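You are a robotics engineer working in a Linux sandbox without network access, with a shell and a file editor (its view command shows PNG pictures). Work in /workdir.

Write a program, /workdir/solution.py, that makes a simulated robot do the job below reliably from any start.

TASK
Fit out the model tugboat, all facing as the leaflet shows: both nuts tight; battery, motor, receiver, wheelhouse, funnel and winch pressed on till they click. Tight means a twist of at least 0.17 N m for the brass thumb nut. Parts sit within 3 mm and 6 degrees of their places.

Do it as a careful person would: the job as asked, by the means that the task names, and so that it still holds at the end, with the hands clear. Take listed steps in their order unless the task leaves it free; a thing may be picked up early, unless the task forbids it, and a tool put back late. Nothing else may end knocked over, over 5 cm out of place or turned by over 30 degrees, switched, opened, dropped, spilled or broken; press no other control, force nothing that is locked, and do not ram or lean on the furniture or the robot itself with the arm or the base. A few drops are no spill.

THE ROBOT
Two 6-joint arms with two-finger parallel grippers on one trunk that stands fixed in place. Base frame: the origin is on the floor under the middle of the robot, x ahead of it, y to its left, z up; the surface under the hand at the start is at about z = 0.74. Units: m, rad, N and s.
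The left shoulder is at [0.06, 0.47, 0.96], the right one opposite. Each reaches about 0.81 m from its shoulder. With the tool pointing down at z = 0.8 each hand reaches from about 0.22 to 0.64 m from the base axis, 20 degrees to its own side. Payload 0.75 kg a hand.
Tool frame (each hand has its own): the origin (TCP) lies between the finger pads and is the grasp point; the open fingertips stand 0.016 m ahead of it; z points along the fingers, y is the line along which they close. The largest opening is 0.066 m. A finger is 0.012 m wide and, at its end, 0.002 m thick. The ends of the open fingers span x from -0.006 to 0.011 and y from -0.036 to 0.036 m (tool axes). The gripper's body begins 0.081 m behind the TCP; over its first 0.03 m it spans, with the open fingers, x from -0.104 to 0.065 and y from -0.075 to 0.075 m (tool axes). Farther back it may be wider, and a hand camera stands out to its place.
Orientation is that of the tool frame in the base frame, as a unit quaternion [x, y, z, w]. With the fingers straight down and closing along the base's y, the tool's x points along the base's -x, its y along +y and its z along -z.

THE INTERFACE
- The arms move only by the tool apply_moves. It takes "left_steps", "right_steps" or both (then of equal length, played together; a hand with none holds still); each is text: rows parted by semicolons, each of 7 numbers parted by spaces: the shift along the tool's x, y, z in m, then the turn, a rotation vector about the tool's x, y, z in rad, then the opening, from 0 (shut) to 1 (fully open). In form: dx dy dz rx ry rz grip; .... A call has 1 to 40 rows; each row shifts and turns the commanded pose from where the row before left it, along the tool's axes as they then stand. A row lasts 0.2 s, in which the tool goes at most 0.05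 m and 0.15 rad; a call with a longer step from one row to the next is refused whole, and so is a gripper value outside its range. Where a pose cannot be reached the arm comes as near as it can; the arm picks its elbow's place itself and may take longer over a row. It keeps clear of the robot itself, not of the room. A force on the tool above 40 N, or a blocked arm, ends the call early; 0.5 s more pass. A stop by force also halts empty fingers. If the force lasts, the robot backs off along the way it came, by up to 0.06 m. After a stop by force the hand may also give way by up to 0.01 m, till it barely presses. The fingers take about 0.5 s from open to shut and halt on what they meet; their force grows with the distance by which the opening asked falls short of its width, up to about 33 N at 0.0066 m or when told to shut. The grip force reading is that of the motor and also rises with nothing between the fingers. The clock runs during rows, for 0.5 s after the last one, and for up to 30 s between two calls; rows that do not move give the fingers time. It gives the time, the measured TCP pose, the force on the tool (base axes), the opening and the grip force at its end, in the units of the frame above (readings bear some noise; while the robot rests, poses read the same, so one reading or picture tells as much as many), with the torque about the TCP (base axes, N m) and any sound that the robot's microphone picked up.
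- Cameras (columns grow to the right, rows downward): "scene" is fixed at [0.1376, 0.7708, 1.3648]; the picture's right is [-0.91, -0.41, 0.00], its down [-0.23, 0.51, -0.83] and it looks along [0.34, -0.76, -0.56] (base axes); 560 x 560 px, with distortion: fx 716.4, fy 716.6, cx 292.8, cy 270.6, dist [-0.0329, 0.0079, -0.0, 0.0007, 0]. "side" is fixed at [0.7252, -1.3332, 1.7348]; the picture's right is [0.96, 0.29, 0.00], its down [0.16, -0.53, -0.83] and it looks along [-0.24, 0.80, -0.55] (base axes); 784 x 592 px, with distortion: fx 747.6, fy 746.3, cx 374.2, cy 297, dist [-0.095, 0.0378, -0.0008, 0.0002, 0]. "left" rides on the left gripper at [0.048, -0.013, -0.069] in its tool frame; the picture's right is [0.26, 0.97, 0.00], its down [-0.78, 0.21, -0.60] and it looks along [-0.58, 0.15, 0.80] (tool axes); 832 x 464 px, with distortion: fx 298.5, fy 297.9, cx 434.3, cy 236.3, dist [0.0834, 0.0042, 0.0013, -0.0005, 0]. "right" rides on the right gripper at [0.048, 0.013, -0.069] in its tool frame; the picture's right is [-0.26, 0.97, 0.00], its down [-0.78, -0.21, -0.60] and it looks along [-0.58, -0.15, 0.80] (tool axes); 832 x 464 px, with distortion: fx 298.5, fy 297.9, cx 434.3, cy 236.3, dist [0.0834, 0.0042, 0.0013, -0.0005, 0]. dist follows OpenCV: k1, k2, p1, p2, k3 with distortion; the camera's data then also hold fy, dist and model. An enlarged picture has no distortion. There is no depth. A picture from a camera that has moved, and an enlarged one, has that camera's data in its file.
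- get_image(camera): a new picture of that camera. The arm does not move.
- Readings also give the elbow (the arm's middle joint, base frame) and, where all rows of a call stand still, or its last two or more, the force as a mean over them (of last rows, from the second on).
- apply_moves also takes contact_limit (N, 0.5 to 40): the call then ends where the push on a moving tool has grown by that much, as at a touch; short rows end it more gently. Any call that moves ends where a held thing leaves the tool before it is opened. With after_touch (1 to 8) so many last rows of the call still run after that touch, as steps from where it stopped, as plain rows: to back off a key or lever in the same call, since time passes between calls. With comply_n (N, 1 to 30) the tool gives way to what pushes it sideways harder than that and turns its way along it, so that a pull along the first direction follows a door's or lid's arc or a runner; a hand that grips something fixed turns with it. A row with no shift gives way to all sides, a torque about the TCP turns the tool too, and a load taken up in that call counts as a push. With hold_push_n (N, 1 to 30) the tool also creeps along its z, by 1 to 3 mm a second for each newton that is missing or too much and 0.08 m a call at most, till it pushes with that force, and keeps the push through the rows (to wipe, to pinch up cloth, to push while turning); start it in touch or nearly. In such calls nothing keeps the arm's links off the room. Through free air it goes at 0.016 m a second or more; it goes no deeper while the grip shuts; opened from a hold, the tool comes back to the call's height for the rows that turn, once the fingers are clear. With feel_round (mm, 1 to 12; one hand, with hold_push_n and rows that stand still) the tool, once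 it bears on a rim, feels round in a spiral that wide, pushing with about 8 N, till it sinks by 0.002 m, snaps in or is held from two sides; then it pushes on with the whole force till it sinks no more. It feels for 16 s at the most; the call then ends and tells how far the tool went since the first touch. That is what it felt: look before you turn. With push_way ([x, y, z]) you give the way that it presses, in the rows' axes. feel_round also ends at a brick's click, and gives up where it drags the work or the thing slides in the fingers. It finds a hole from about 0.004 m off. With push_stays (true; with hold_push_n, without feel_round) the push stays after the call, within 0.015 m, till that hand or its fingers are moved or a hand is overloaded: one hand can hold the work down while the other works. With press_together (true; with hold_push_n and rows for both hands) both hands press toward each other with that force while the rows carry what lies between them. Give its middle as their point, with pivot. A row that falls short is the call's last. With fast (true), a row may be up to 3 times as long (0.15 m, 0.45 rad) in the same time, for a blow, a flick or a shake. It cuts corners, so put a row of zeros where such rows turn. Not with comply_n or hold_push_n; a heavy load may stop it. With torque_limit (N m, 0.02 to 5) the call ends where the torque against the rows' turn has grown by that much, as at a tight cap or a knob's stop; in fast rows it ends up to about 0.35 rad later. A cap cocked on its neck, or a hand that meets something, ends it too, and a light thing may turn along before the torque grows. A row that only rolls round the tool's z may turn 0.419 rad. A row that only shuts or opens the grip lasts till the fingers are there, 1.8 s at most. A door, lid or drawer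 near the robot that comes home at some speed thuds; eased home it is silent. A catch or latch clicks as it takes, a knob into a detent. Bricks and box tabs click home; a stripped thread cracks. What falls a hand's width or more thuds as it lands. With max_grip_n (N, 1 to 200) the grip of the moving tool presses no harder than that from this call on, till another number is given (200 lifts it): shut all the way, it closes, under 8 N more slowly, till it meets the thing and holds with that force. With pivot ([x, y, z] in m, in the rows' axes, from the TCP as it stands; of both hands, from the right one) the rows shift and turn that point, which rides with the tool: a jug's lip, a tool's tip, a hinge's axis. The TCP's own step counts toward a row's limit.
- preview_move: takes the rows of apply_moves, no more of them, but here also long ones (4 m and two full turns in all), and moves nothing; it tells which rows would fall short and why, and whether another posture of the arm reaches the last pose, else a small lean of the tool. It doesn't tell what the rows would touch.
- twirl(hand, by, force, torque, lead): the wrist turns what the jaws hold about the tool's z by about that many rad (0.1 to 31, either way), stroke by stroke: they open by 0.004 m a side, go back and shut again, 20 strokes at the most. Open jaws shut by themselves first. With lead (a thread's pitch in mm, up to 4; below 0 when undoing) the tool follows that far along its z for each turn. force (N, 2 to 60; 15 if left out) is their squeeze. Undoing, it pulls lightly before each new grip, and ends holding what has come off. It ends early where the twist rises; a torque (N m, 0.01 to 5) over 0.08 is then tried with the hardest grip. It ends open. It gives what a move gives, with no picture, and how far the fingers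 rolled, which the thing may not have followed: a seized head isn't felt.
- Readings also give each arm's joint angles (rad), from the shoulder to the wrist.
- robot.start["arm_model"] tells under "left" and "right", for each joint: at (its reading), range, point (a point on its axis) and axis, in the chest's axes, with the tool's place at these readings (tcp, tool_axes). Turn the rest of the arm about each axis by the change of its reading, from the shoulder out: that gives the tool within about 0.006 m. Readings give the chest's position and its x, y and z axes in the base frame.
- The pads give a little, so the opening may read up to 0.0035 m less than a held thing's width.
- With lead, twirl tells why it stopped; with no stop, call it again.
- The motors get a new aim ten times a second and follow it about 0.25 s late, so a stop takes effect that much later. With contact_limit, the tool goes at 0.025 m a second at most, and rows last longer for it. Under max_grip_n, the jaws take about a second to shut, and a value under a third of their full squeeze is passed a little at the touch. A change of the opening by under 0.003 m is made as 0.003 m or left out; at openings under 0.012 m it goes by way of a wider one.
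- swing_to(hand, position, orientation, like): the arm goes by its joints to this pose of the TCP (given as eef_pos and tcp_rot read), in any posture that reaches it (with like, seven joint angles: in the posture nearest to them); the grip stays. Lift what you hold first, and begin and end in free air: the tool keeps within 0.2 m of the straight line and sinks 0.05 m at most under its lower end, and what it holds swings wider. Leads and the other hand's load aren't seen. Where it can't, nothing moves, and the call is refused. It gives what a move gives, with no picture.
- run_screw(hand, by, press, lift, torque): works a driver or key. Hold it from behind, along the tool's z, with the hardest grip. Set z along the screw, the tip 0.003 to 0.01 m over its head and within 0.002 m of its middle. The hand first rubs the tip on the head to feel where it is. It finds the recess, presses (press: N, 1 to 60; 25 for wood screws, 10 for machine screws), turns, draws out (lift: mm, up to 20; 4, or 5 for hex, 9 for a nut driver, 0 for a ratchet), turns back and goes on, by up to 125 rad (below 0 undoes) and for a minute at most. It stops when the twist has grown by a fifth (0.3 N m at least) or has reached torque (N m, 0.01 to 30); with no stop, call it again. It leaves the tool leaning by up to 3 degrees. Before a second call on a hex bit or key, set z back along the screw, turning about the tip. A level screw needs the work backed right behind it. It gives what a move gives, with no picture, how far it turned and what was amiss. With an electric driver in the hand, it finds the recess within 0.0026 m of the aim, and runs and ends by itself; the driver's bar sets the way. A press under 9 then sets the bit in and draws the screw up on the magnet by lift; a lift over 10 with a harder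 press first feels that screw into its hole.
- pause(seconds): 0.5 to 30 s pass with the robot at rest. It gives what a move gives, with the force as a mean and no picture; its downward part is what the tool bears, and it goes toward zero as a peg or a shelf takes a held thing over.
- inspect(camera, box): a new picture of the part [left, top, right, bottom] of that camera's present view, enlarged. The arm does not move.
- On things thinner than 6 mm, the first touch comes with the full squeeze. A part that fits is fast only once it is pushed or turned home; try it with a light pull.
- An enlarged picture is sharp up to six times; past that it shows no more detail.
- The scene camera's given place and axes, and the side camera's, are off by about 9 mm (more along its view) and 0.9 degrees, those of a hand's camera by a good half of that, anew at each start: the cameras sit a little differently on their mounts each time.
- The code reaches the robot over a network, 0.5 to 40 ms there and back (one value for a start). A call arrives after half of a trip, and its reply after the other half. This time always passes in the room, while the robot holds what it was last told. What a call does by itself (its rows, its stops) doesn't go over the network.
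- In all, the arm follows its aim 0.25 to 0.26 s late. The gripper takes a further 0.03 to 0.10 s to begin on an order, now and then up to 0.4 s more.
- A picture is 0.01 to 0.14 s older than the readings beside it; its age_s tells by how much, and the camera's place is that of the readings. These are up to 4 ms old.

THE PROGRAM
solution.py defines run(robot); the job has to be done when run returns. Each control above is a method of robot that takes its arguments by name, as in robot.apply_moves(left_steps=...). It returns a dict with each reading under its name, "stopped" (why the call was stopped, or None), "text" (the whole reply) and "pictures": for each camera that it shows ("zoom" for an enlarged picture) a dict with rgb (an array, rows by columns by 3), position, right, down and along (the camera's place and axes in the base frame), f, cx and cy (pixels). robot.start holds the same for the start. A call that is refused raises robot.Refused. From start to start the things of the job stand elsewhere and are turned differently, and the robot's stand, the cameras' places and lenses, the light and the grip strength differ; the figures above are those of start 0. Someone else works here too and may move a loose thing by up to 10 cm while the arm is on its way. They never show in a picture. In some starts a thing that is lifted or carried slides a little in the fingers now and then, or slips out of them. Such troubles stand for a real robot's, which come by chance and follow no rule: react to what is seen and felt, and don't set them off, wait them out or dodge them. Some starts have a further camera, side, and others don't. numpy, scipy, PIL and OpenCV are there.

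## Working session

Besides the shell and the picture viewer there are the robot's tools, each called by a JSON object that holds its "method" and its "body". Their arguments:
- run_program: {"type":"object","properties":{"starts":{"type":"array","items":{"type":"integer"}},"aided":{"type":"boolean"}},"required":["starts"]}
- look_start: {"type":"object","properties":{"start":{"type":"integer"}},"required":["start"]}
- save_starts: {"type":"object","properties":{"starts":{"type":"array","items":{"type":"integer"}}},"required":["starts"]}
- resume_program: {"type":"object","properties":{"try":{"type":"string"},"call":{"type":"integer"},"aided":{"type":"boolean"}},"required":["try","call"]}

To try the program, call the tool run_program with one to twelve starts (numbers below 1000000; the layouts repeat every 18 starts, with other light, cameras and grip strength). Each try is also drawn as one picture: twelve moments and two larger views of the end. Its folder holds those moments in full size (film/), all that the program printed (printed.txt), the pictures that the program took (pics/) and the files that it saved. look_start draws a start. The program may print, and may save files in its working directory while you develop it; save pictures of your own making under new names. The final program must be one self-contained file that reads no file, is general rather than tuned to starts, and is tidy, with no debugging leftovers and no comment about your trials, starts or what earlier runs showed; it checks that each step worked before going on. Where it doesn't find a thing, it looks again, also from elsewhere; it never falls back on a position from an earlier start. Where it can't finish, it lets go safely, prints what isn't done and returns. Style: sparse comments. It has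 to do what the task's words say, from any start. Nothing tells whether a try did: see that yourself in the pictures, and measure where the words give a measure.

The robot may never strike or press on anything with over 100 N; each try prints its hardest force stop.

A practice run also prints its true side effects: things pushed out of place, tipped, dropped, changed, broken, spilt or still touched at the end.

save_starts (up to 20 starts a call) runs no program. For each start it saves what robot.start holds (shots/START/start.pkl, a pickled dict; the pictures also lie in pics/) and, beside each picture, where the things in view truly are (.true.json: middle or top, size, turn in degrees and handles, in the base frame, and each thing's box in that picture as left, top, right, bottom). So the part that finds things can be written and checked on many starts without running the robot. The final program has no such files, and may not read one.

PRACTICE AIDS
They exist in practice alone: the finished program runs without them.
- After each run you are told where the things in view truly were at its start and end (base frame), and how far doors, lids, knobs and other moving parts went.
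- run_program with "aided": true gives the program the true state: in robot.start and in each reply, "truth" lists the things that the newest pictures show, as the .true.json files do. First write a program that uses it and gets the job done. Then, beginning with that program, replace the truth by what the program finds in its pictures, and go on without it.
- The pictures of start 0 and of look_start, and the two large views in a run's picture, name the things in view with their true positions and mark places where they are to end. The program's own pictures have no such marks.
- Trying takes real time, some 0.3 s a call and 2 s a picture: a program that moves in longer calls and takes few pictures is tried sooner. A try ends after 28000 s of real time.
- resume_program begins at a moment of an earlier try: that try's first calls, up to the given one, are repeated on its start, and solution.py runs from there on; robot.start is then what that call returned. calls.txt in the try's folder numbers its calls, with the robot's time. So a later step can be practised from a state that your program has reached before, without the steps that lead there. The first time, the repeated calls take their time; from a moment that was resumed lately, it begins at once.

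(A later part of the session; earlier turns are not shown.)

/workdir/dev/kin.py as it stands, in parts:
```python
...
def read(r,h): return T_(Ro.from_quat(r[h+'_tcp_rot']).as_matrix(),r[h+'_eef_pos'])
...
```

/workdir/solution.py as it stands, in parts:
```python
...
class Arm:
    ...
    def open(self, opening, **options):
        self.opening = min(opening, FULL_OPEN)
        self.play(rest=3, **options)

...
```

View /workdir/v/a.png

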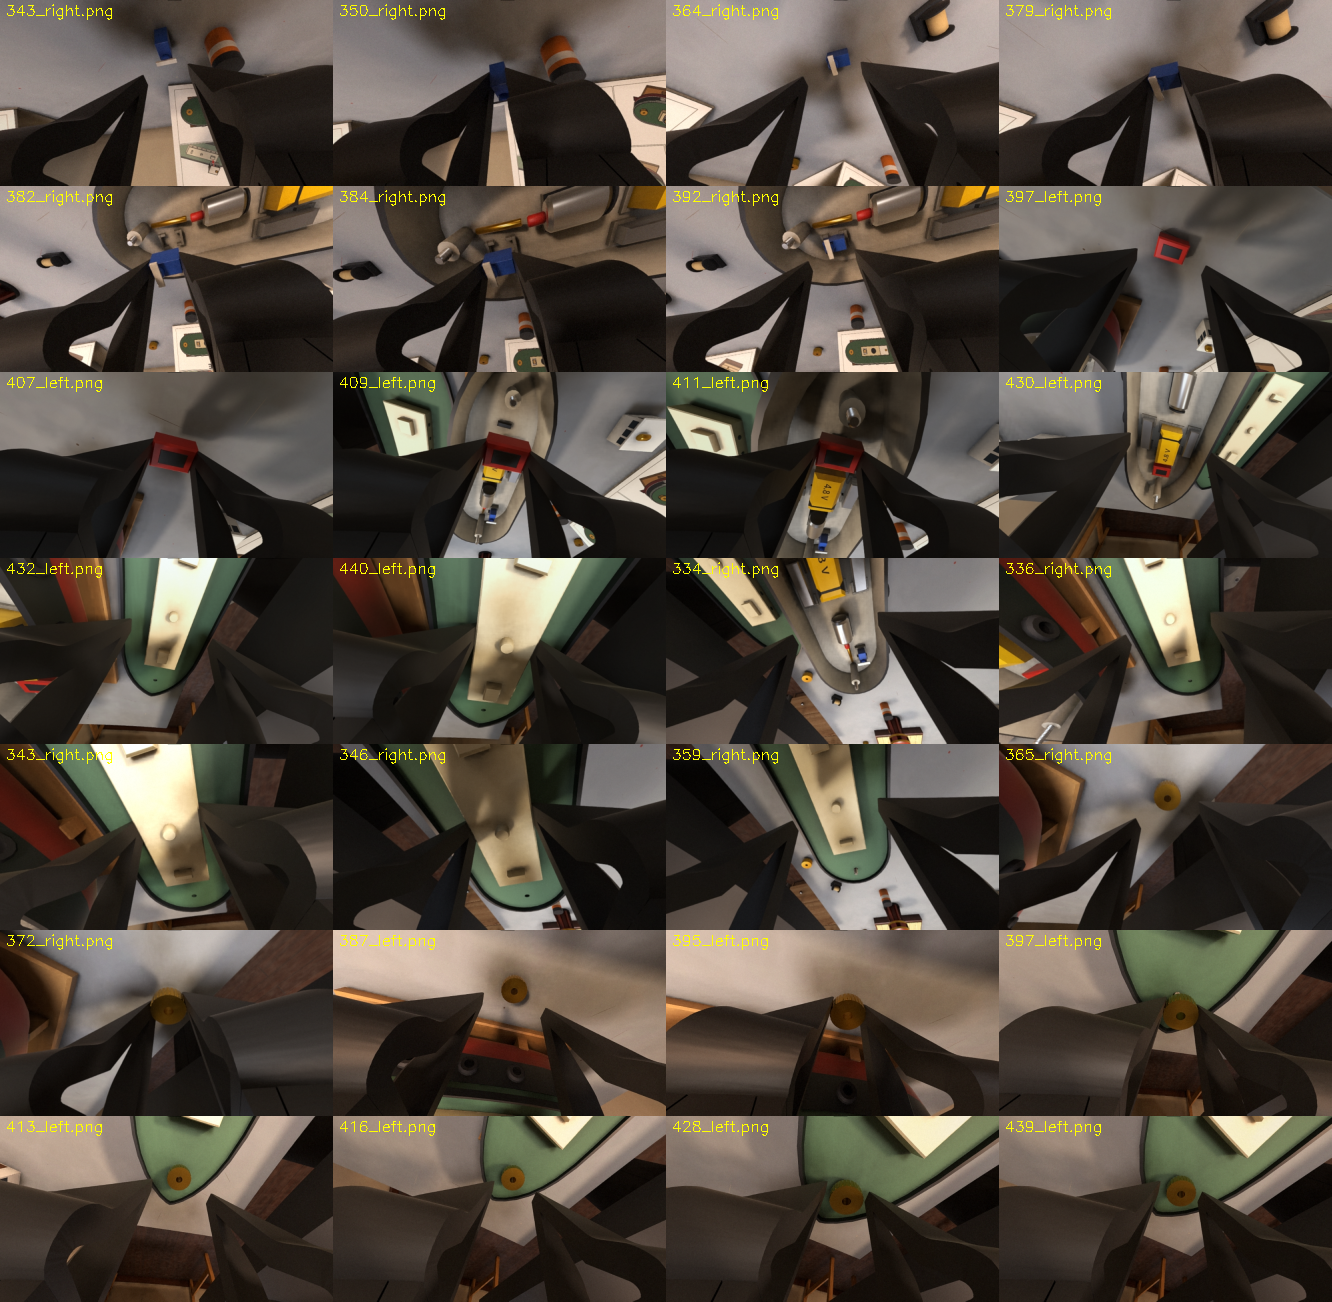

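{"method": "run_program", "body": {"starts": [126,128,129,130,131,133,134,135]}}

```text
start 126: the program ran to its end; ended at 1666 s after 773 calls; force stops 0; side effects: none; picture: runs/059_start126/film.png
truly, at the start (base frame, m): open tugboat hull middle [0.473, 0.038, 0.788], turned -96.0 degrees; green tugboat deck middle [0.31, 0.04, 0.754], turned -94.0 degrees; blue rudder servo middle [0.564, -0.174, 0.754], turned 40.0 degrees; ballast bar middle [0.611, -0.144, 0.748], turned -109.0 degrees; ballast bar middle [0.428, -0.24, 0.748], turned 72.0 degrees; yellow battery pack middle [0.284, 0.266, 0.754], turned 176.0 degrees; drive motor middle [0.604, 0.227, 0.755], turned 147.0 degrees; red radio receiver middle [0.525, 0.272, 0.748], turned 34.0 degrees; brass thumb nut middle [0.47, -0.18, 0.748], turned 79.0 degrees; brass thumb nut middle [0.254, -0.175, 0.748], turned 144.0 degrees; white wheelhouse middle [0.377, 0.323, 0.762], turned -44.0 degrees; orange funnel middle [0.591, -0.271, 0.761], turned 119.0 degrees; towing winch middle [0.536, -0.233, 0.753], turned 12.0 degrees; capstan drum middle [0.443, -0.39, 0.778], turned -90.0 degrees; planked capstan base middle [0.453, -0.55, 0.798], turned -90.0 degrees
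truly, at the end (base frame, m): open tugboat hull middle [0.382, 0.043, 0.788], turned -90.0 degrees; green tugboat deck middle [0.383, 0.043, 0.836], turned -90.0 degrees; blue rudder servo middle [0.403, -0.056, 0.792], turned -90.0 degrees; ballast bar middle [0.416, 0.067, 0.786], turned -90.0 degrees; ballast bar middle [0.349, 0.067, 0.786], turned 90.0 degrees; yellow battery pack middle [0.382, 0.076, 0.793], turned -90.0 degrees; drive motor middle [0.383, -0.005, 0.793], turned -90.0 degrees; red radio receiver middle [0.382, 0.13, 0.786], turned 90.0 degrees; brass thumb nut middle [0.381, 0.164, 0.834], turned -147.0 degrees; brass thumb nut middle [0.383, -0.086, 0.834], turned -84.0 degrees; white wheelhouse middle [0.382, 0.09, 0.866], turned -90.0 degrees; orange funnel middle [0.383, 0.036, 0.865], turned -166.0 degrees; towing winch middle [0.383, -0.01, 0.857], turned 90.0 degrees; brass crown nut middle [0.313, -0.58, 0.748], turned 90.0 degrees; capstan drum middle [0.443, -0.39, 0.778], turned -90.0 degrees; planked capstan base middle [0.453, -0.55, 0.798], turned -90.0 degrees
Trying again: the ballast bar is not where it was
Trying again: the thumb nut is not where it was
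Trying again: the thumb nut slipped out of the fingers
Trying again: the thumb nut slipped out of the fingers
The tugboat is fitted out.

start 128: the program ran to its end; ended at 1625 s after 786 calls; force stops 0; side effects: none; picture: runs/059_start128/film.png
truly, at the start (base frame, m): open tugboat hull middle [0.519, 0.167, 0.788], turned -88.0 degrees; green tugboat deck middle [0.357, 0.159, 0.754], turned -88.0 degrees; blue rudder servo middle [0.523, -0.207, 0.754], turned -27.0 degrees; ballast bar middle [0.591, -0.237, 0.748], turned -35.0 degrees; ballast bar middle [0.63, 0.138, 0.748], turned 61.0 degrees; yellow battery pack middle [0.614, 0.386, 0.754], turned -76.0 degrees; drive motor middle [0.49, 0.41, 0.755], turned -5.0 degrees; red radio receiver middle [0.659, 0.218, 0.748], turned 153.0 degrees; brass thumb nut middle [0.663, -0.062, 0.748], turned -127.0 degrees; brass thumb nut middle [0.405, -0.087, 0.748], turned -17.0 degrees; white wheelhouse middle [0.349, 0.406, 0.762], turned 152.0 degrees; orange funnel middle [0.641, 0.078, 0.761], turned -70.0 degrees; towing winch middle [0.383, -0.238, 0.753], turned -174.0 degrees; capstan drum middle [0.493, -0.29, 0.778], turned -90.0 degrees
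truly, at the end (base frame, m): open tugboat hull middle [0.367, 0.175, 0.788], turned -83.0 degrees; green tugboat deck middle [0.367, 0.175, 0.836], turned -83.0 degrees; blue rudder servo middle [0.4, 0.079, 0.792], turned -83.0 degrees; ballast bar middle [0.331, 0.194, 0.786], turned -83.0 degrees; ballast bar middle [0.398, 0.202, 0.786], turned 97.0 degrees; yellow battery pack middle [0.363, 0.207, 0.793], turned -83.0 degrees; drive motor middle [0.373, 0.127, 0.793], turned -83.0 degrees; red radio receiver middle [0.357, 0.261, 0.786], turned -83.0 degrees; brass thumb nut middle [0.383, 0.046, 0.834], turned -127.0 degrees; brass thumb nut middle [0.352, 0.294, 0.834], turned -158.0 degrees; white wheelhouse middle [0.361, 0.222, 0.866], turned -83.0 degrees; orange funnel middle [0.368, 0.168, 0.865], turned 23.0 degrees; towing winch middle [0.373, 0.122, 0.857], turned -83.0 degrees; brass crown nut middle [0.363, -0.48, 0.748], turned 90.0 degrees; capstan bar middle [0.398, -0.675, 0.757], turned -88.0 degrees; capstan bar middle [0.44, -0.675, 0.757], turned -93.0 degrees
Trying again: the receiver is not where it was
Trying again: no grasp on the thumb nut leads on
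Trying again: no grasp on the thumb nut leads on
The tugboat is fitted out.

start 129: the program ran to its end; ended at 1579 s after 732 calls; force stops 0; side effects: none; picture: runs/059_start129/film.png
truly, at the start (base frame, m): open tugboat hull middle [0.468, 0.161, 0.788], turned -90.0 degrees; green tugboat deck middle [0.299, 0.108, 0.754], turned 85.0 degrees; blue rudder servo middle [0.638, 0.065, 0.754], turned -110.0 degrees; ballast bar middle [0.412, -0.048, 0.748], turned -86.0 degrees; ballast bar middle [0.632, -0.06, 0.748], turned 33.0 degrees; yellow battery pack middle [0.531, 0.362, 0.754], turned 7.0 degrees; drive motor middle [0.569, 0.27, 0.755], turned -96.0 degrees; red radio receiver middle [0.593, 0.02, 0.748], turned -72.0 degrees; brass thumb nut middle [0.527, -0.199, 0.748], turned -48.0 degrees; brass thumb nut middle [0.322, -0.16, 0.748], turned 84.0 degrees; white wheelhouse middle [0.319, 0.332, 0.762], turned -64.0 degrees; orange funnel middle [0.501, -0.112, 0.761], turned 6.0 degrees; towing winch middle [0.459, -0.038, 0.753], turned 62.0 degrees; capstan drum middle [0.443, -0.29, 0.778], turned -90.0 degrees; planked capstan base middle [0.453, -0.45, 0.798], turned -90.0 degrees; brass crown nut middle [0.313, -0.48, 0.748], turned 90.0 degrees
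truly, at the end (base frame, m): open tugboat hull middle [0.373, 0.165, 0.788], turned -86.0 degrees; green tugboat deck middle [0.374, 0.165, 0.836], turned -85.0 degrees; blue rudder servo middle [0.401, 0.067, 0.792], turned -85.0 degrees; ballast bar middle [0.338, 0.185, 0.786], turned 94.0 degrees; ballast bar middle [0.406, 0.19, 0.786], turned 94.0 degrees; yellow battery pack middle [0.371, 0.197, 0.793], turned -86.0 degrees; drive motor middle [0.377, 0.117, 0.793], turned -86.0 degrees; red radio receiver middle [0.367, 0.251, 0.786], turned 95.0 degrees; brass thumb nut middle [0.383, 0.036, 0.834], turned -74.0 degrees; brass thumb nut middle [0.364, 0.285, 0.834], turned 44.0 degrees; white wheelhouse middle [0.37, 0.211, 0.866], turned -85.0 degrees; orange funnel middle [0.375, 0.157, 0.865], turned -115.0 degrees; towing winch middle [0.378, 0.111, 0.857], turned 95.0 degrees; brass crown nut middle [0.313, -0.48, 0.748], turned 90.0 degrees; planked capstan base middle [0.453, -0.45, 0.798], turned -90.0 degrees; capstan bar middle [0.348, -0.675, 0.757], turned -88.0 degrees
Trying again: the thumb nut slipped out of the fingers
The tugboat is fitted out.

start 130: the program ran to its end; ended at 1604 s after 769 calls; force stops 0; side effects: none; picture: runs/059_start130/film.png
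truly, at the start (base frame, m): open tugboat hull middle [0.483, 0.145, 0.788], turned -89.0 degrees; green tugboat deck middle [0.314, 0.12, 0.754], turned -96.0 degrees; blue rudder servo middle [0.577, -0.004, 0.754], turned -99.0 degrees; ballast bar middle [0.495, -0.081, 0.748], turned -131.0 degrees; ballast bar middle [0.59, 0.069, 0.748], turned -133.0 degrees; yellow battery pack middle [0.486, 0.38, 0.754], turned -109.0 degrees; drive motor middle [0.591, 0.203, 0.755], turned 117.0 degrees; red radio receiver middle [0.422, 0.349, 0.748], turned 94.0 degrees; brass thumb nut middle [0.306, -0.163, 0.748], turned -49.0 degrees; brass thumb nut middle [0.592, -0.123, 0.748], turned 141.0 degrees; white wheelhouse middle [0.299, 0.364, 0.762], turned -95.0 degrees; orange funnel middle [0.591, -0.066, 0.761], turned -119.0 degrees; towing winch middle [0.567, -0.245, 0.753], turned -166.0 degrees; capstan drum middle [0.443, -0.29, 0.778], turned -90.0 degrees; tugboat leaflet middle [0.775, 0.204, 0.873], turned -88.0 degrees
truly, at the end (base frame, m): open tugboat hull middle [0.379, 0.148, 0.788], turned -86.0 degrees; green tugboat deck middle [0.379, 0.147, 0.836], turned -86.0 degrees; blue rudder servo middle [0.407, 0.05, 0.792], turned -86.0 degrees; ballast bar middle [0.343, 0.169, 0.786], turned 94.0 degrees; ballast bar middle [0.411, 0.173, 0.786], turned -86.0 degrees; yellow battery pack middle [0.376, 0.18, 0.793], turned -86.0 degrees; drive motor middle [0.382, 0.1, 0.793], turned -86.0 degrees; red radio receiver middle [0.372, 0.234, 0.786], turned -86.0 degrees; brass thumb nut middle [0.389, 0.019, 0.834], turned -68.0 degrees; brass thumb nut middle [0.369, 0.268, 0.834], turned -167.0 degrees; white wheelhouse middle [0.376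, 0.193, 0.866], turned -86.0 degrees; orange funnel middle [0.38, 0.14, 0.865], turned 126.0 degrees; towing winch middle [0.384, 0.094, 0.857], turned 94.0 degrees; brass crown nut middle [0.313, -0.48, 0.748], turned 90.0 degrees; planked capstan base middle [0.453, -0.45, 0.798], turned -90.0 degrees; capstan bar middle [0.348, -0.675, 0.757], turned -88.0 degrees
Trying again: the deck slipped out of the fingers
The tugboat is fitted out.

start 131: the program ran to its end; ended at 1356 s after 654 calls; force stops 0; side effects: none; picture: runs/059_start131/film.png
truly, at the start (base frame, m): open tugboat hull middle [0.474, 0.096, 0.788], turned -94.0 degrees; green tugboat deck middle [0.299, 0.121, 0.754], turned -90.0 degrees; blue rudder servo middle [0.365, -0.274, 0.754], turned -8.0 degrees; ballast bar middle [0.617, -0.105, 0.748], turned 56.0 degrees; ballast bar middle [0.584, -0.02, 0.748], turned -73.0 degrees; yellow battery pack middle [0.607, 0.152, 0.754], turned -121.0 degrees; drive motor middle [0.524, 0.364, 0.755], turned -67.0 degrees; red radio receiver middle [0.615, 0.331, 0.748], turned -11.0 degrees; brass thumb nut middle [0.563, -0.231, 0.748], turned -55.0 degrees; brass thumb nut middle [0.335, -0.135, 0.748], turned -30.0 degrees; white wheelhouse middle [0.391, 0.352, 0.762], turned -69.0 degrees; orange funnel middle [0.269, -0.159, 0.761], turned 133.0 degrees; towing winch middle [0.518, -0.132, 0.753], turned 74.0 degrees; capstan drum middle [0.443, -0.34, 0.778], turned -90.0 degrees
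truly, at the end (base frame, m): open tugboat hull middle [0.387, 0.1, 0.788], turned -91.0 degrees; green tugboat deck middle [0.387, 0.099, 0.836], turned -91.0 degrees; blue rudder servo middle [0.405, 0.0, 0.792], turned -91.0 degrees; ballast bar middle [0.422, 0.123, 0.786], turned 89.0 degrees; ballast bar middle [0.354, 0.124, 0.786], turned 89.0 degrees; yellow battery pack middle [0.387, 0.132, 0.793], turned -91.0 degrees; drive motor middle [0.386, 0.052, 0.793], turned -91.0 degrees; red radio receiver middle [0.388, 0.186, 0.786], turned 89.0 degrees; brass thumb nut middle [0.385, -0.03, 0.834], turned -34.0 degrees; brass thumb nut middle [0.389, 0.22, 0.834], turned -8.0 degrees; white wheelhouse middle [0.388, 0.146, 0.866], turned -91.0 degrees; orange funnel middle [0.387, 0.092, 0.865], turned 131.0 degrees; towing winch middle [0.387, 0.046, 0.857], turned 89.0 degrees; brass crown nut middle [0.313, -0.53, 0.748], turned 90.0 degrees; planked capstan base middle [0.453, -0.5, 0.798], turned -90.0 degrees; capstan drum middle [0.443, -0.34, 0.778], turned -90.0 degrees
The tugboat is fitted out.

start 133: the program ran to its end; ended at 1256 s after 584 calls; force stops 0; side effects: none; picture: runs/059_start133/film.png
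truly, at the start (base frame, m): open tugboat hull middle [0.534, 0.239, 0.788], turned 84.0 degrees; green tugboat deck middle [0.311, 0.162, 0.754], turned -90.0 degrees; blue rudder servo middle [0.509, -0.255, 0.754], turned -79.0 degrees; ballast bar middle [0.502, -0.117, 0.748], turned 2.0 degrees; ballast bar middle [0.416, 0.189, 0.748], turned 117.0 degrees; yellow battery pack middle [0.415, 0.339, 0.754], turned -120.0 degrees; drive motor middle [0.507, 0.452, 0.755], turned 59.0 degrees; red radio receiver middle [0.244, 0.375, 0.748], turned 143.0 degrees; brass thumb nut middle [0.451, -0.014, 0.748], turned 142.0 degrees; brass thumb nut middle [0.576, 0.029, 0.748], turned 145.0 degrees; white wheelhouse middle [0.352, 0.421, 0.762], turned -110.0 degrees; orange funnel middle [0.409, 0.041, 0.761], turned 59.0 degrees; towing winch middle [0.302, -0.097, 0.753], turned -101.0 degrees; capstan drum middle [0.443, -0.29, 0.778], turned -90.0 degrees; planked capstan base middle [0.453, -0.45, 0.798], turned -90.0 degrees; brass crown nut middle [0.313, -0.48, 0.748], turned 90.0 degrees
truly, at the end (base frame, m): open tugboat hull middle [0.512, 0.243, 0.788], turned 84.0 degrees; green tugboat deck middle [0.512, 0.243, 0.836], turned 84.0 degrees; blue rudder servo middle [0.502, 0.344, 0.792], turned 85.0 degrees; ballast bar middle [0.543, 0.216, 0.786], turned 84.0 degrees; ballast bar middle [0.476, 0.223, 0.786], turned -96.0 degrees; yellow battery pack middle [0.509, 0.211, 0.793], turned 85.0 degrees; drive motor middle [0.517, 0.291, 0.793], turned 84.0 degrees; red radio receiver middle [0.503, 0.157, 0.786], turned -96.0 degrees; brass thumb nut middle [0.5, 0.123, 0.834], turned 142.0 degrees; brass thumb nut middle [0.525, 0.372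, 0.834], turned -133.0 degrees; white wheelhouse middle [0.508, 0.197, 0.866], turned 84.0 degrees; orange funnel middle [0.513, 0.25, 0.865], turned 28.0 degrees; towing winch middle [0.517, 0.296, 0.857], turned 84.0 degrees; brass crown nut middle [0.313, -0.48, 0.748], turned 90.0 degrees; planked capstan base middle [0.453, -0.45, 0.798], turned -90.0 degrees; capstan bar middle [0.348, -0.675, 0.757], turned -88.0 degrees
The tugboat is fitted out.

start 134: the program ran to its end; ended at 1461 s after 713 calls; force stops 0; side effects: none; picture: runs/059_start134/film.png
truly, at the start (base frame, m): open tugboat hull middle [0.476, 0.198, 0.788], turned -97.0 degrees; green tugboat deck middle [0.314, 0.127, 0.754], turned -88.0 degrees; blue rudder servo middle [0.34, -0.092, 0.754], turned 9.0 degrees; ballast bar middle [0.455, 0.001, 0.748], turned 14.0 degrees; ballast bar middle [0.35, -0.176, 0.748], turned 59.0 degrees; yellow battery pack middle [0.55, 0.413, 0.754], turned -42.0 degrees; drive motor middle [0.611, 0.062, 0.755], turned 175.0 degrees; red radio receiver middle [0.362, 0.419, 0.748], turned 43.0 degrees; brass thumb nut middle [0.435, -0.104, 0.748], turned -127.0 degrees; brass thumb nut middle [0.59, -0.179, 0.748], turned -145.0 degrees; white wheelhouse middle [0.294, 0.348, 0.762], turned 66.0 degrees; orange funnel middle [0.62, -0.019, 0.761], turned -111.0 degrees; towing winch middle [0.445, -0.049, 0.753], turned -57.0 degrees; capstan drum middle [0.443, -0.29, 0.778], turned -90.0 degrees; tugboat leaflet middle [0.77, 0.173, 0.873], turned -88.0 degrees
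truly, at the end (base frame, m): open tugboat hull middle [0.476, 0.198, 0.788], turned -97.0 degrees; green tugboat deck middle [0.477, 0.198, 0.836], turned -97.0 degrees; blue rudder servo middle [0.484, 0.097, 0.792], turned -97.0 degrees; ballast bar middle [0.513, 0.218, 0.786], turned -96.0 degrees; ballast bar middle [0.445, 0.226, 0.786], turned 84.0 degrees; yellow battery pack middle [0.48, 0.231, 0.793], turned -97.0 degrees; drive motor middle [0.47, 0.151, 0.793], turned -97.0 degrees; red radio receiver middle [0.486, 0.284, 0.786], turned 83.0 degrees; brass thumb nut middle [0.49, 0.318, 0.834], turned 52.0 degrees; brass thumb nut middle [0.461, 0.07, 0.834], turned -125.0 degrees; white wheelhouse middle [0.482, 0.244, 0.866], turned -97.0 degrees; orange funnel middle [0.476, 0.191, 0.865], turned 113.0 degrees; towing winch middle [0.47, 0.145, 0.857], turned -97.0 degrees; brass crown nut middle [0.313, -0.48, 0.748], turned 90.0 degrees; capstan bar middle [0.348, -0.675, 0.757], turned -88.0 degrees; planked capstan base middle [0.453, -0.45, 0.798], turned -90.0 degrees
The tugboat is fitted out.

start 135: the program ran to its end; ended at 1299 s after 627 calls; force stops 0; side effects: none; picture: runs/059_start135/film.png
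truly, at the start (base frame, m): open tugboat hull middle [0.47, -0.06, 0.788], turned -91.0 degrees; green tugboat deck middle [0.296, -0.069, 0.754], turned -88.0 degrees; blue rudder servo middle [0.283, -0.298, 0.754], turned 17.0 degrees; ballast bar middle [0.449, -0.301, 0.748], turned 49.0 degrees; ballast bar middle [0.349, -0.351, 0.748], turned 159.0 degrees; yellow battery pack middle [0.372, 0.206, 0.754], turned 106.0 degrees; drive motor middle [0.463, 0.168, 0.755], turned -158.0 degrees; red radio receiver middle [0.272, 0.192, 0.748], turned -170.0 degrees; brass thumb nut middle [0.454, -0.404, 0.748], turned 151.0 degrees; brass thumb nut middle [0.6, -0.292, 0.748], turned -151.0 degrees; white wheelhouse middle [0.598, 0.023, 0.762], turned -84.0 degrees; orange funnel middle [0.286, -0.411, 0.761], turned 67.0 degrees; towing winch middle [0.621, -0.137, 0.753], turned -159.0 degrees; capstan drum middle [0.443, -0.49, 0.778], turned -90.0 degrees
truly, at the end (base frame, m): open tugboat hull middle [0.39, -0.06, 0.788], turned -93.0 degrees; green tugboat deck middle [0.391, -0.06, 0.836], turned -93.0 degrees; blue rudder servo middle [0.405, -0.16, 0.792], turned -93.0 degrees; ballast bar middle [0.425, -0.038, 0.786], turned 88.0 degrees; ballast bar middle [0.357, -0.035, 0.786], turned -92.0 degrees; yellow battery pack middle [0.391, -0.028, 0.793], turned -93.0 degrees; drive motor middle [0.388, -0.108, 0.793], turned -92.0 degrees; red radio receiver middle [0.394, 0.026, 0.786], turned 87.0 degrees; brass thumb nut middle [0.384, -0.19, 0.834], turned -55.0 degrees; brass thumb nut middle [0.395, 0.06, 0.834], turned -41.0 degrees; white wheelhouse middle [0.393, -0.013, 0.866], turned -93.0 degrees; orange funnel middle [0.39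, -0.067, 0.865], turned -19.0 degrees; towing winch middle [0.388, -0.113, 0.857], turned -93.0 degrees; capstan drum middle [0.443, -0.49, 0.778], turned -90.0 degrees; brass crown nut middle [0.313, -0.68, 0.748], turned 90.0 degrees; planked capstan base middle [0.453, -0.65, 0.798], turned -90.0 degrees
The tugboat is fitted out.
```

```bash
cd /workdir; cmp solution.py sol_056.py && echo same; head -30 solution.py; grep -n "truth\|pickle\|imwrite\|imread\|np.load\|np.save\|sys\.\|os\.\|/workdir\|time\.\|print(" solution.py; python3 - <<'E'
import ast,re,collections
s=open('/workdir/solution.py').read(); t=ast.parse(s)
names=collections.Counter(re.findall(r'[A-Za-z_]\w*',s))
defs=[n.name for n in ast.walk(t) if isinstance(n,(ast.FunctionDef,ast.ClassDef))]+[x.id for n in t.body if isinstance(n,ast.Assign) for tg in n.targets for x in ast.walk(tg) if isinstance(x,ast.Name)]+[a.asname or a.name for n in t.body if isinstance(n,(ast.Import,ast.ImportFrom)) for a in n.names]
print('unused:',[d for d in defs if names[d]<2 and not d.startswith('__')])
E
```

```text
same
import contextlib
import copy
import functools
import itertools

import cv2
import numpy as np
from scipy.spatial import ConvexHull
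from scipy.spatial.transform import Rotation

MM = 1e-3
DEG = np.pi / 180
UP = np.array([0.0, 0.0, 1.0])


# ---------------------------------------------------------------- poses

def rot(v):
    return cv2.Rodrigues(np.asarray(v, float))[0]


def rotvec(R):
    return Rotation.from_matrix(R).as_rotvec()


def turn_onto(a, b):
    """The least turn that brings the direction a onto b."""
    axis = np.cross(a, b) + [0, 1e-12, 0]
    return rot(axis / norm(axis) * np.arctan2(norm(axis), np.dot(a, b)))

2441:                print('Trying again:', why)
2474:        print('Stopped:', trouble)
2477:    print('Not fitted: ' + ', '.join(left) if left else 'The tugboat is fitted out.')
unused: ['run']
```

{"method": "run_program", "body": {"starts": [136,137,154,155,168,164,169,176]}}

```text
start 136: the program ran to its end; ended at 1443 s after 721 calls; force stops 0; side effects: none; picture: runs/060_start136/film.png
truly, at the start (base frame, m): open tugboat hull middle [0.455, 0.152, 0.788], turned -88.0 degrees; green tugboat deck middle [0.29, 0.181, 0.754], turned -90.0 degrees; blue rudder servo middle [0.313, -0.032, 0.754], turned -65.0 degrees; ballast bar middle [0.584, 0.06, 0.748], turned -15.0 degrees; ballast bar middle [0.463, -0.089, 0.748], turned -67.0 degrees; yellow battery pack middle [0.422, 0.355, 0.754], turned 173.0 degrees; drive motor middle [0.562, 0.374, 0.755], turned 89.0 degrees; red radio receiver middle [0.553, 0.236, 0.748], turned 16.0 degrees; brass thumb nut middle [0.366, -0.136, 0.748], turned -109.0 degrees; brass thumb nut middle [0.559, -0.026, 0.748], turned 146.0 degrees; white wheelhouse middle [0.37, 0.418, 0.762], turned 1.0 degrees; orange funnel middle [0.623, -0.101, 0.761], turned -48.0 degrees; towing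 winch middle [0.577, -0.166, 0.753], turned 24.0 degrees; capstan drum middle [0.443, -0.29, 0.778], turned -90.0 degrees
truly, at the end (base frame, m): open tugboat hull middle [0.37, 0.15, 0.788], turned -84.0 degrees; green tugboat deck middle [0.369, 0.15, 0.836], turned -84.0 degrees; blue rudder servo middle [0.4, 0.053, 0.792], turned -84.0 degrees; ballast bar middle [0.401, 0.177, 0.786], turned 96.0 degrees; ballast bar middle [0.333, 0.17, 0.786], turned -84.0 degrees; yellow battery pack middle [0.366, 0.183, 0.793], turned -84.0 degrees; drive motor middle [0.374, 0.103, 0.793], turned -84.0 degrees; red radio receiver middle [0.361, 0.236, 0.786], turned 96.0 degrees; brass thumb nut middle [0.383, 0.021, 0.834], turned -128.0 degrees; brass thumb nut middle [0.357, 0.27, 0.834], turned -158.0 degrees; white wheelhouse middle [0.365, 0.196, 0.866], turned -84.0 degrees; orange funnel middle [0.37, 0.142, 0.865], turned -177.0 degrees; towing winch middle [0.375, 0.097, 0.857], turned 96.0 degrees; brass crown nut middle [0.313, -0.48, 0.748], turned 90.0 degrees; capstan bar middle [0.348, -0.675, 0.757], turned -88.0 degrees; planked capstan base middle [0.453, -0.45, 0.798], turned -90.0 degrees
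The tugboat is fitted out.

start 137: the program ran to its end; ended at 1506 s after 744 calls; force stops 0; side effects: none; picture: runs/060_start137/film.png
truly, at the start (base frame, m): open tugboat hull middle [0.453, 0.032, 0.788], turned -86.0 degrees; green tugboat deck middle [0.288, 0.078, 0.754], turned -88.0 degrees; blue rudder servo middle [0.279, -0.219, 0.754], turned 12.0 degrees; ballast bar middle [0.626, -0.293, 0.748], turned -156.0 degrees; ballast bar middle [0.421, -0.233, 0.748], turned 50.0 degrees; yellow battery pack middle [0.61, 0.107, 0.754], turned 1.0 degrees; drive motor middle [0.53, 0.244, 0.755], turned 10.0 degrees; red radio receiver middle [0.426, 0.281, 0.748], turned 156.0 degrees; brass thumb nut middle [0.355, -0.229, 0.748], turned 143.0 degrees; brass thumb nut middle [0.485, -0.277, 0.748], turned -141.0 degrees; white wheelhouse middle [0.306, 0.348, 0.762], turned -83.0 degrees; orange funnel middle [0.559, -0.138, 0.761], turned 176.0 degrees; towing winch middle [0.562, 0.184, 0.753], turned -150.0 degrees; capstan drum middle [0.443, -0.39, 0.778], turned -90.0 degrees
truly, at the end (base frame, m): open tugboat hull middle [0.388, 0.037, 0.788], turned -83.0 degrees; green tugboat deck middle [0.389, 0.037, 0.836], turned -83.0 degrees; blue rudder servo middle [0.419, -0.06, 0.792], turned -84.0 degrees; ballast bar middle [0.419, 0.064, 0.786], turned -84.0 degrees; ballast bar middle [0.352, 0.057, 0.786], turned -83.0 degrees; yellow battery pack middle [0.384, 0.069, 0.793], turned -84.0 degrees; drive motor middle [0.393, -0.011, 0.793], turned -83.0 degrees; red radio receiver middle [0.378, 0.123, 0.786], turned 97.0 degrees; brass thumb nut middle [0.374, 0.157, 0.834], turned -56.0 degrees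; brass thumb nut middle [0.403, -0.092, 0.834], turned -139.0 degrees; white wheelhouse middle [0.383, 0.083, 0.866], turned -83.0 degrees; orange funnel middle [0.389, 0.029, 0.865], turned -129.0 degrees; towing winch middle [0.395, -0.017, 0.857], turned 96.0 degrees; brass crown nut middle [0.313, -0.58, 0.748], turned 90.0 degrees; capstan drum middle [0.443, -0.39, 0.778], turned -90.0 degrees; planked capstan base middle [0.453, -0.55, 0.798], turned -90.0 degrees
The tugboat is fitted out.

start 154: the program ran to its end; ended at 1403 s after 686 calls; force stops 0; side effects: none; picture: runs/060_start154/film.png
truly, at the start (base frame, m): open tugboat hull middle [0.455, 0.152, 0.788], turned -88.0 degrees; green tugboat deck middle [0.29, 0.181, 0.754], turned -90.0 degrees; blue rudder servo middle [0.313, -0.032, 0.754], turned -65.0 degrees; ballast bar middle [0.584, 0.06, 0.748], turned -15.0 degrees; ballast bar middle [0.463, -0.089, 0.748], turned -67.0 degrees; yellow battery pack middle [0.422, 0.355, 0.754], turned 173.0 degrees; drive motor middle [0.562, 0.374, 0.755], turned 89.0 degrees; red radio receiver middle [0.553, 0.236, 0.748], turned 16.0 degrees; brass thumb nut middle [0.366, -0.136, 0.748], turned -109.0 degrees; brass thumb nut middle [0.559, -0.026, 0.748], turned 146.0 degrees; white wheelhouse middle [0.37, 0.418, 0.762], turned 1.0 degrees; orange funnel middle [0.623, -0.101, 0.761], turned -48.0 degrees; towing winch middle [0.577, -0.166, 0.753], turned 24.0 degrees; capstan drum middle [0.443, -0.29, 0.778], turned -90.0 degrees
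truly, at the end (base frame, m): open tugboat hull middle [0.374, 0.16, 0.788], turned -83.0 degrees; green tugboat deck middle [0.373, 0.16, 0.836], turned -83.0 degrees; blue rudder servo middle [0.406, 0.064, 0.792], turned -83.0 degrees; ballast bar middle [0.404, 0.187, 0.786], turned 97.0 degrees; ballast bar middle [0.337, 0.179, 0.786], turned 97.0 degrees; yellow battery pack middle [0.369, 0.192, 0.793], turned -83.0 degrees; drive motor middle [0.38, 0.112, 0.793], turned -83.0 degrees; red radio receiver middle [0.363, 0.245, 0.786], turned 97.0 degrees; brass thumb nut middle [0.39, 0.031, 0.834], turned -138.0 degrees; brass thumb nut middle [0.358, 0.279, 0.834], turned -142.0 degrees; white wheelhouse middle [0.368, 0.206, 0.866], turned -83.0 degrees; orange funnel middle [0.374, 0.152, 0.865], turned -99.0 degrees; towing winch middle [0.38, 0.107, 0.857], turned 97.0 degrees; brass crown nut middle [0.313, -0.48, 0.748], turned 90.0 degrees; capstan bar middle [0.348, -0.675, 0.757], turned -88.0 degrees; planked capstan base middle [0.453, -0.45, 0.798], turned -90.0 degrees
The tugboat is fitted out.

start 155: the program ran to its end; ended at 1628 s after 773 calls; force stops 0; side effects: none; picture: runs/060_start155/film.png
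truly, at the start (base frame, m): open tugboat hull middle [0.453, 0.032, 0.788], turned -86.0 degrees; green tugboat deck middle [0.288, 0.078, 0.754], turned -88.0 degrees; blue rudder servo middle [0.279, -0.219, 0.754], turned 12.0 degrees; ballast bar middle [0.626, -0.293, 0.748], turned -156.0 degrees; ballast bar middle [0.421, -0.233, 0.748], turned 50.0 degrees; yellow battery pack middle [0.61, 0.107, 0.754], turned 1.0 degrees; drive motor middle [0.53, 0.244, 0.755], turned 10.0 degrees; red radio receiver middle [0.426, 0.281, 0.748], turned 156.0 degrees; brass thumb nut middle [0.355, -0.229, 0.748], turned 143.0 degrees; brass thumb nut middle [0.485, -0.277, 0.748], turned -141.0 degrees; white wheelhouse middle [0.306, 0.348, 0.762], turned -83.0 degrees; orange funnel middle [0.559, -0.138, 0.761], turned 176.0 degrees; towing winch middle [0.562, 0.184, 0.753], turned -150.0 degrees; capstan drum middle [0.443, -0.39, 0.778], turned -90.0 degrees
truly, at the end (base frame, m): open tugboat hull middle [0.384, 0.042, 0.788], turned -82.0 degrees; green tugboat deck middle [0.384, 0.042, 0.836], turned -82.0 degrees; blue rudder servo middle [0.418, -0.053, 0.792], turned -82.0 degrees; ballast bar middle [0.414, 0.07, 0.786], turned -82.0 degrees; ballast bar middle [0.347, 0.061, 0.786], turned 98.0 degrees; yellow battery pack middle [0.379, 0.075, 0.793], turned -82.0 degrees; drive motor middle [0.391, -0.005, 0.793], turned -82.0 degrees; red radio receiver middle [0.372, 0.128, 0.786], turned 98.0 degrees; brass thumb nut middle [0.367, 0.162, 0.834], turned -60.0 degrees; brass thumb nut middle [0.403, -0.086, 0.834], turned -132.0 degrees; white wheelhouse middle [0.378, 0.088, 0.866], turned -82.0 degrees; orange funnel middle [0.385,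 0.035, 0.865], turned -129.0 degrees; towing winch middle [0.392, -0.011, 0.857], turned 98.0 degrees; brass crown nut middle [0.313, -0.58, 0.748], turned 90.0 degrees; capstan drum middle [0.443, -0.39, 0.778], turned -90.0 degrees; planked capstan base middle [0.453, -0.55, 0.798], turned -90.0 degrees
Trying again: the ballast bar is not where it was
Trying again: the hull is not where it was
The tugboat is fitted out.

start 168: the program ran to its end; ended at 1610 s after 744 calls; force stops 0; side effects: none; picture: runs/060_start168/film.png
truly, at the start (base frame, m): open tugboat hull middle [0.451, 0.183, 0.788], turned 89.0 degrees; green tugboat deck middle [0.301, 0.185, 0.754], turned -92.0 degrees; blue rudder servo middle [0.563, -0.081, 0.754], turned 61.0 degrees; ballast bar middle [0.462, -0.142, 0.748], turned 9.0 degrees; ballast bar middle [0.541, -0.026, 0.748], turned 56.0 degrees; yellow battery pack middle [0.618, 0.174, 0.754], turned 78.0 degrees; drive motor middle [0.569, 0.258, 0.755], turned 30.0 degrees; red radio receiver middle [0.648, 0.427, 0.748], turned -126.0 degrees; brass thumb nut middle [0.502, -0.239, 0.748], turned 6.0 degrees; brass thumb nut middle [0.584, 0.114, 0.748], turned 172.0 degrees; white wheelhouse middle [0.273, 0.435, 0.762], turned -95.0 degrees; orange funnel middle [0.604, -0.011, 0.761], turned 98.0 degrees; towing winch middle [0.365, -0.076, 0.753], turned 96.0 degrees; capstan drum middle [0.443, -0.29, 0.778], turned -90.0 degrees
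truly, at the end (base frame, m): open tugboat hull middle [0.445, 0.185, 0.788], turned 90.0 degrees; green tugboat deck middle [0.446, 0.185, 0.836], turned 90.0 degrees; blue rudder servo middle [0.425, 0.285, 0.792], turned 90.0 degrees; ballast bar middle [0.412, 0.162, 0.786], turned -90.0 degrees; ballast bar middle [0.479, 0.162, 0.786], turned 90.0 degrees; yellow battery pack middle [0.445, 0.153, 0.793], turned 90.0 degrees; drive motor middle [0.445, 0.233, 0.793], turned 89.0 degrees; red radio receiver middle [0.445, 0.099, 0.786], turned 90.0 degrees; brass thumb nut middle [0.446, 0.065, 0.834], turned 109.0 degrees; brass thumb nut middle [0.445, 0.315, 0.834], turned 107.0 degrees; white wheelhouse middle [0.446, 0.138, 0.866], turned 90.0 degrees; orange funnel middle [0.446, 0.192, 0.865], turned 118.0 degrees; towing winch middle [0.446, 0.238, 0.857], turned 90.0 degrees; brass crown nut middle [0.313, -0.48, 0.748], turned 90.0 degrees; capstan bar middle [0.348, -0.675, 0.757], turned -88.0 degrees; planked capstan base middle [0.453, -0.45, 0.798], turned -90.0 degrees
Trying again: the motor slipped out of the fingers
The tugboat is fitted out.

start 164: the program ran to its end; ended at 1565 s after 790 calls; force stops 0; side effects: none; picture: runs/060_start164/film.png
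truly, at the start (base frame, m): open tugboat hull middle [0.519, 0.167, 0.788], turned -88.0 degrees; green tugboat deck middle [0.357, 0.159, 0.754], turned -88.0 degrees; blue rudder servo middle [0.523, -0.207, 0.754], turned -27.0 degrees; ballast bar middle [0.591, -0.237, 0.748], turned -35.0 degrees; ballast bar middle [0.63, 0.138, 0.748], turned 61.0 degrees; yellow battery pack middle [0.614, 0.386, 0.754], turned -76.0 degrees; drive motor middle [0.49, 0.41, 0.755], turned -5.0 degrees; red radio receiver middle [0.659, 0.218, 0.748], turned 153.0 degrees; brass thumb nut middle [0.663, -0.062, 0.748], turned -127.0 degrees; brass thumb nut middle [0.405, -0.087, 0.748], turned -17.0 degrees; white wheelhouse middle [0.349, 0.406, 0.762], turned 152.0 degrees; orange funnel middle [0.641, 0.078, 0.761], turned -70.0 degrees; towing winch middle [0.383, -0.238, 0.753], turned -174.0 degrees; capstan drum middle [0.493, -0.29, 0.778], turned -90.0 degrees; planked capstan base middle [0.503, -0.45, 0.798], turned -90.0 degrees; brass crown nut middle [0.363, -0.48, 0.748], turned 90.0 degrees
truly, at the end (base frame, m): open tugboat hull middle [0.434, 0.167, 0.788], turned -83.0 degrees; green tugboat deck middle [0.434, 0.166, 0.836], turned -83.0 degrees; blue rudder servo middle [0.465, 0.071, 0.792], turned -83.0 degrees; ballast bar middle [0.397, 0.186, 0.786], turned -83.0 degrees; ballast bar middle [0.464, 0.195, 0.786], turned 97.0 degrees; yellow battery pack middle [0.43, 0.199, 0.793], turned -83.0 degrees; drive motor middle [0.439, 0.119, 0.793], turned -83.0 degrees; red radio receiver middle [0.423, 0.253, 0.786], turned -83.0 degrees; brass thumb nut middle [0.419, 0.287, 0.834], turned -88.0 degrees; brass thumb nut middle [0.449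, 0.038, 0.834], turned 5.0 degrees; white wheelhouse middle [0.428, 0.213, 0.866], turned -83.0 degrees; orange funnel middle [0.435, 0.159, 0.865], turned -34.0 degrees; towing winch middle [0.441, 0.113, 0.857], turned -83.0 degrees; brass crown nut middle [0.363, -0.48, 0.748], turned 90.0 degrees; capstan bar middle [0.398, -0.675, 0.757], turned -88.0 degrees; capstan bar middle [0.44, -0.675, 0.757], turned -93.0 degrees
Trying again: the servo sits badly in the fingers
Trying again: the servo sits badly in the fingers
Trying again: the deck slipped out of the fingers
The tugboat is fitted out.

start 169: the program ran to its end; ended at 1439 s after 681 calls; force stops 0; side effects: none; picture: runs/060_start169/film.png
truly, at the start (base frame, m): open tugboat hull middle [0.534, 0.239, 0.788], turned 84.0 degrees; green tugboat deck middle [0.311, 0.162, 0.754], turned -90.0 degrees; blue rudder servo middle [0.509, -0.255, 0.754], turned -79.0 degrees; ballast bar middle [0.502, -0.117, 0.748], turned 2.0 degrees; ballast bar middle [0.416, 0.189, 0.748], turned 117.0 degrees; yellow battery pack middle [0.415, 0.339, 0.754], turned -120.0 degrees; drive motor middle [0.507, 0.452, 0.755], turned 59.0 degrees; red radio receiver middle [0.244, 0.375, 0.748], turned 143.0 degrees; brass thumb nut middle [0.451, -0.014, 0.748], turned 142.0 degrees; brass thumb nut middle [0.576, 0.029, 0.748], turned 145.0 degrees; white wheelhouse middle [0.352, 0.421, 0.762], turned -110.0 degrees; orange funnel middle [0.409, 0.041, 0.761], turned 59.0 degrees; towing winch middle [0.302, -0.097, 0.753], turned -101.0 degrees; capstan drum middle [0.443, -0.29, 0.778], turned -90.0 degrees; planked capstan base middle [0.453, -0.45, 0.798], turned -90.0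 degrees
truly, at the end (base frame, m): open tugboat hull middle [0.452, 0.246, 0.788], turned 89.0 degrees; green tugboat deck middle [0.453, 0.246, 0.836], turned 89.0 degrees; blue rudder servo middle [0.434, 0.346, 0.792], turned 89.0 degrees; ballast bar middle [0.486, 0.222, 0.786], turned 89.0 degrees; ballast bar middle [0.418, 0.224, 0.786], turned -91.0 degrees; yellow battery pack middle [0.451, 0.214, 0.793], turned 89.0 degrees; drive motor middle [0.453, 0.294, 0.793], turned 89.0 degrees; red radio receiver middle [0.45, 0.16, 0.786], turned -91.0 degrees; brass thumb nut middle [0.449, 0.126, 0.834], turned 57.0 degrees; brass thumb nut middle [0.454, 0.376, 0.834], turned -38.0 degrees; white wheelhouse middle [0.452, 0.199, 0.866], turned 89.0 degrees; orange funnel middle [0.453, 0.253, 0.865], turned 73.0 degrees; towing winch middle [0.454, 0.299, 0.857], turned 89.0 degrees; brass crown nut middle [0.313, -0.48, 0.748], turned 90.0 degrees; planked capstan base middle [0.453, -0.45, 0.798], turned -90.0 degrees; capstan bar middle [0.348, -0.675, 0.757], turned -88.0 degrees
Trying again: the ballast bar slipped out of the fingers
Trying again: the servo is not where it was
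Trying again: no grasp on the servo leads on
The tugboat is fitted out.

start 176: the program ran to its end; ended at 1217 s after 419 calls; force stops 0; side effects: none; picture: runs/060_start176/film.png
truly, at the start (base frame, m): open tugboat hull middle [0.518, 0.011, 0.788], turned -90.0 degrees; green tugboat deck middle [0.375, 0.003, 0.754], turned -91.0 degrees; blue rudder servo middle [0.531, -0.267, 0.754], turned 163.0 degrees; ballast bar middle [0.478, -0.22, 0.748], turned -170.0 degrees; ballast bar middle [0.699, -0.249, 0.748], turned -129.0 degrees; yellow battery pack middle [0.43, 0.254, 0.754], turned -150.0 degrees; drive motor middle [0.624, 0.199, 0.755], turned 150.0 degrees; red radio receiver middle [0.578, 0.269, 0.748], turned 24.0 degrees; brass thumb nut middle [0.335, -0.303, 0.748], turned -64.0 degrees; brass thumb nut middle [0.359, -0.219, 0.748], turned -67.0 degrees; white wheelhouse middle [0.312, 0.265, 0.762], turned 146.0 degrees; orange funnel middle [0.611, -0.171, 0.761], turned 27.0 degrees; towing winch middle [0.604, -0.313, 0.753], turned 124.0 degrees; capstan drum middle [0.493, -0.44, 0.778], turned -90.0 degrees; tugboat leaflet middle [0.806, 0.022, 0.873], turned -90.0 degrees
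truly, at the end (base frame, m): open tugboat hull middle [0.431, 0.014, 0.788], turned -87.0 degrees; green tugboat deck middle [0.301, 0.003, 0.754], turned -91.0 degrees; blue rudder servo middle [0.531, -0.267, 0.754], turned 163.0 degrees; ballast bar middle [0.322, 0.192, 0.748], turned 161.0 degrees; ballast bar middle [0.464, 0.039, 0.786], turned 93.0 degrees; yellow battery pack middle [0.43, 0.254, 0.754], turned -150.0 degrees; drive motor middle [0.624, 0.199, 0.755], turned 150.0 degrees; red radio receiver middle [0.578, 0.269, 0.748], turned 24.0 degrees; brass thumb nut middle [0.335, -0.303, 0.748], turned -64.0 degrees; brass thumb nut middle [0.359, -0.219, 0.748], turned -67.0 degrees; white wheelhouse middle [0.312, 0.265, 0.762], turned 146.0 degrees; orange funnel middle [0.611, -0.171, 0.761], turned 27.0 degrees; towing winch middle [0.604, -0.313, 0.753], turned 124.0 degrees; brass crown nut middle [0.363, -0.63, 0.748], turned 90.0 degrees; capstan drum middle [0.493, -0.44, 0.778], turned -90.0 degrees; planked capstan base middle [0.503, -0.6, 0.798], turned -90.0 degrees
Trying again: the ballast bar slipped out of the fingers
Trying again: the ballast bar slipped out of the fingers
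Trying again: the ballast bar is not to be found
Trying again: the ballast bar is not to be found
Trying again: the ballast bar is not to be found
Stopped: the ballast bar could not be fitted: the ballast bar is not to be found
Not fitted: ballast bar, battery, motor, servo, receiver, deck, thumb nut, thumb nut, wheelhouse, funnel, winch
```

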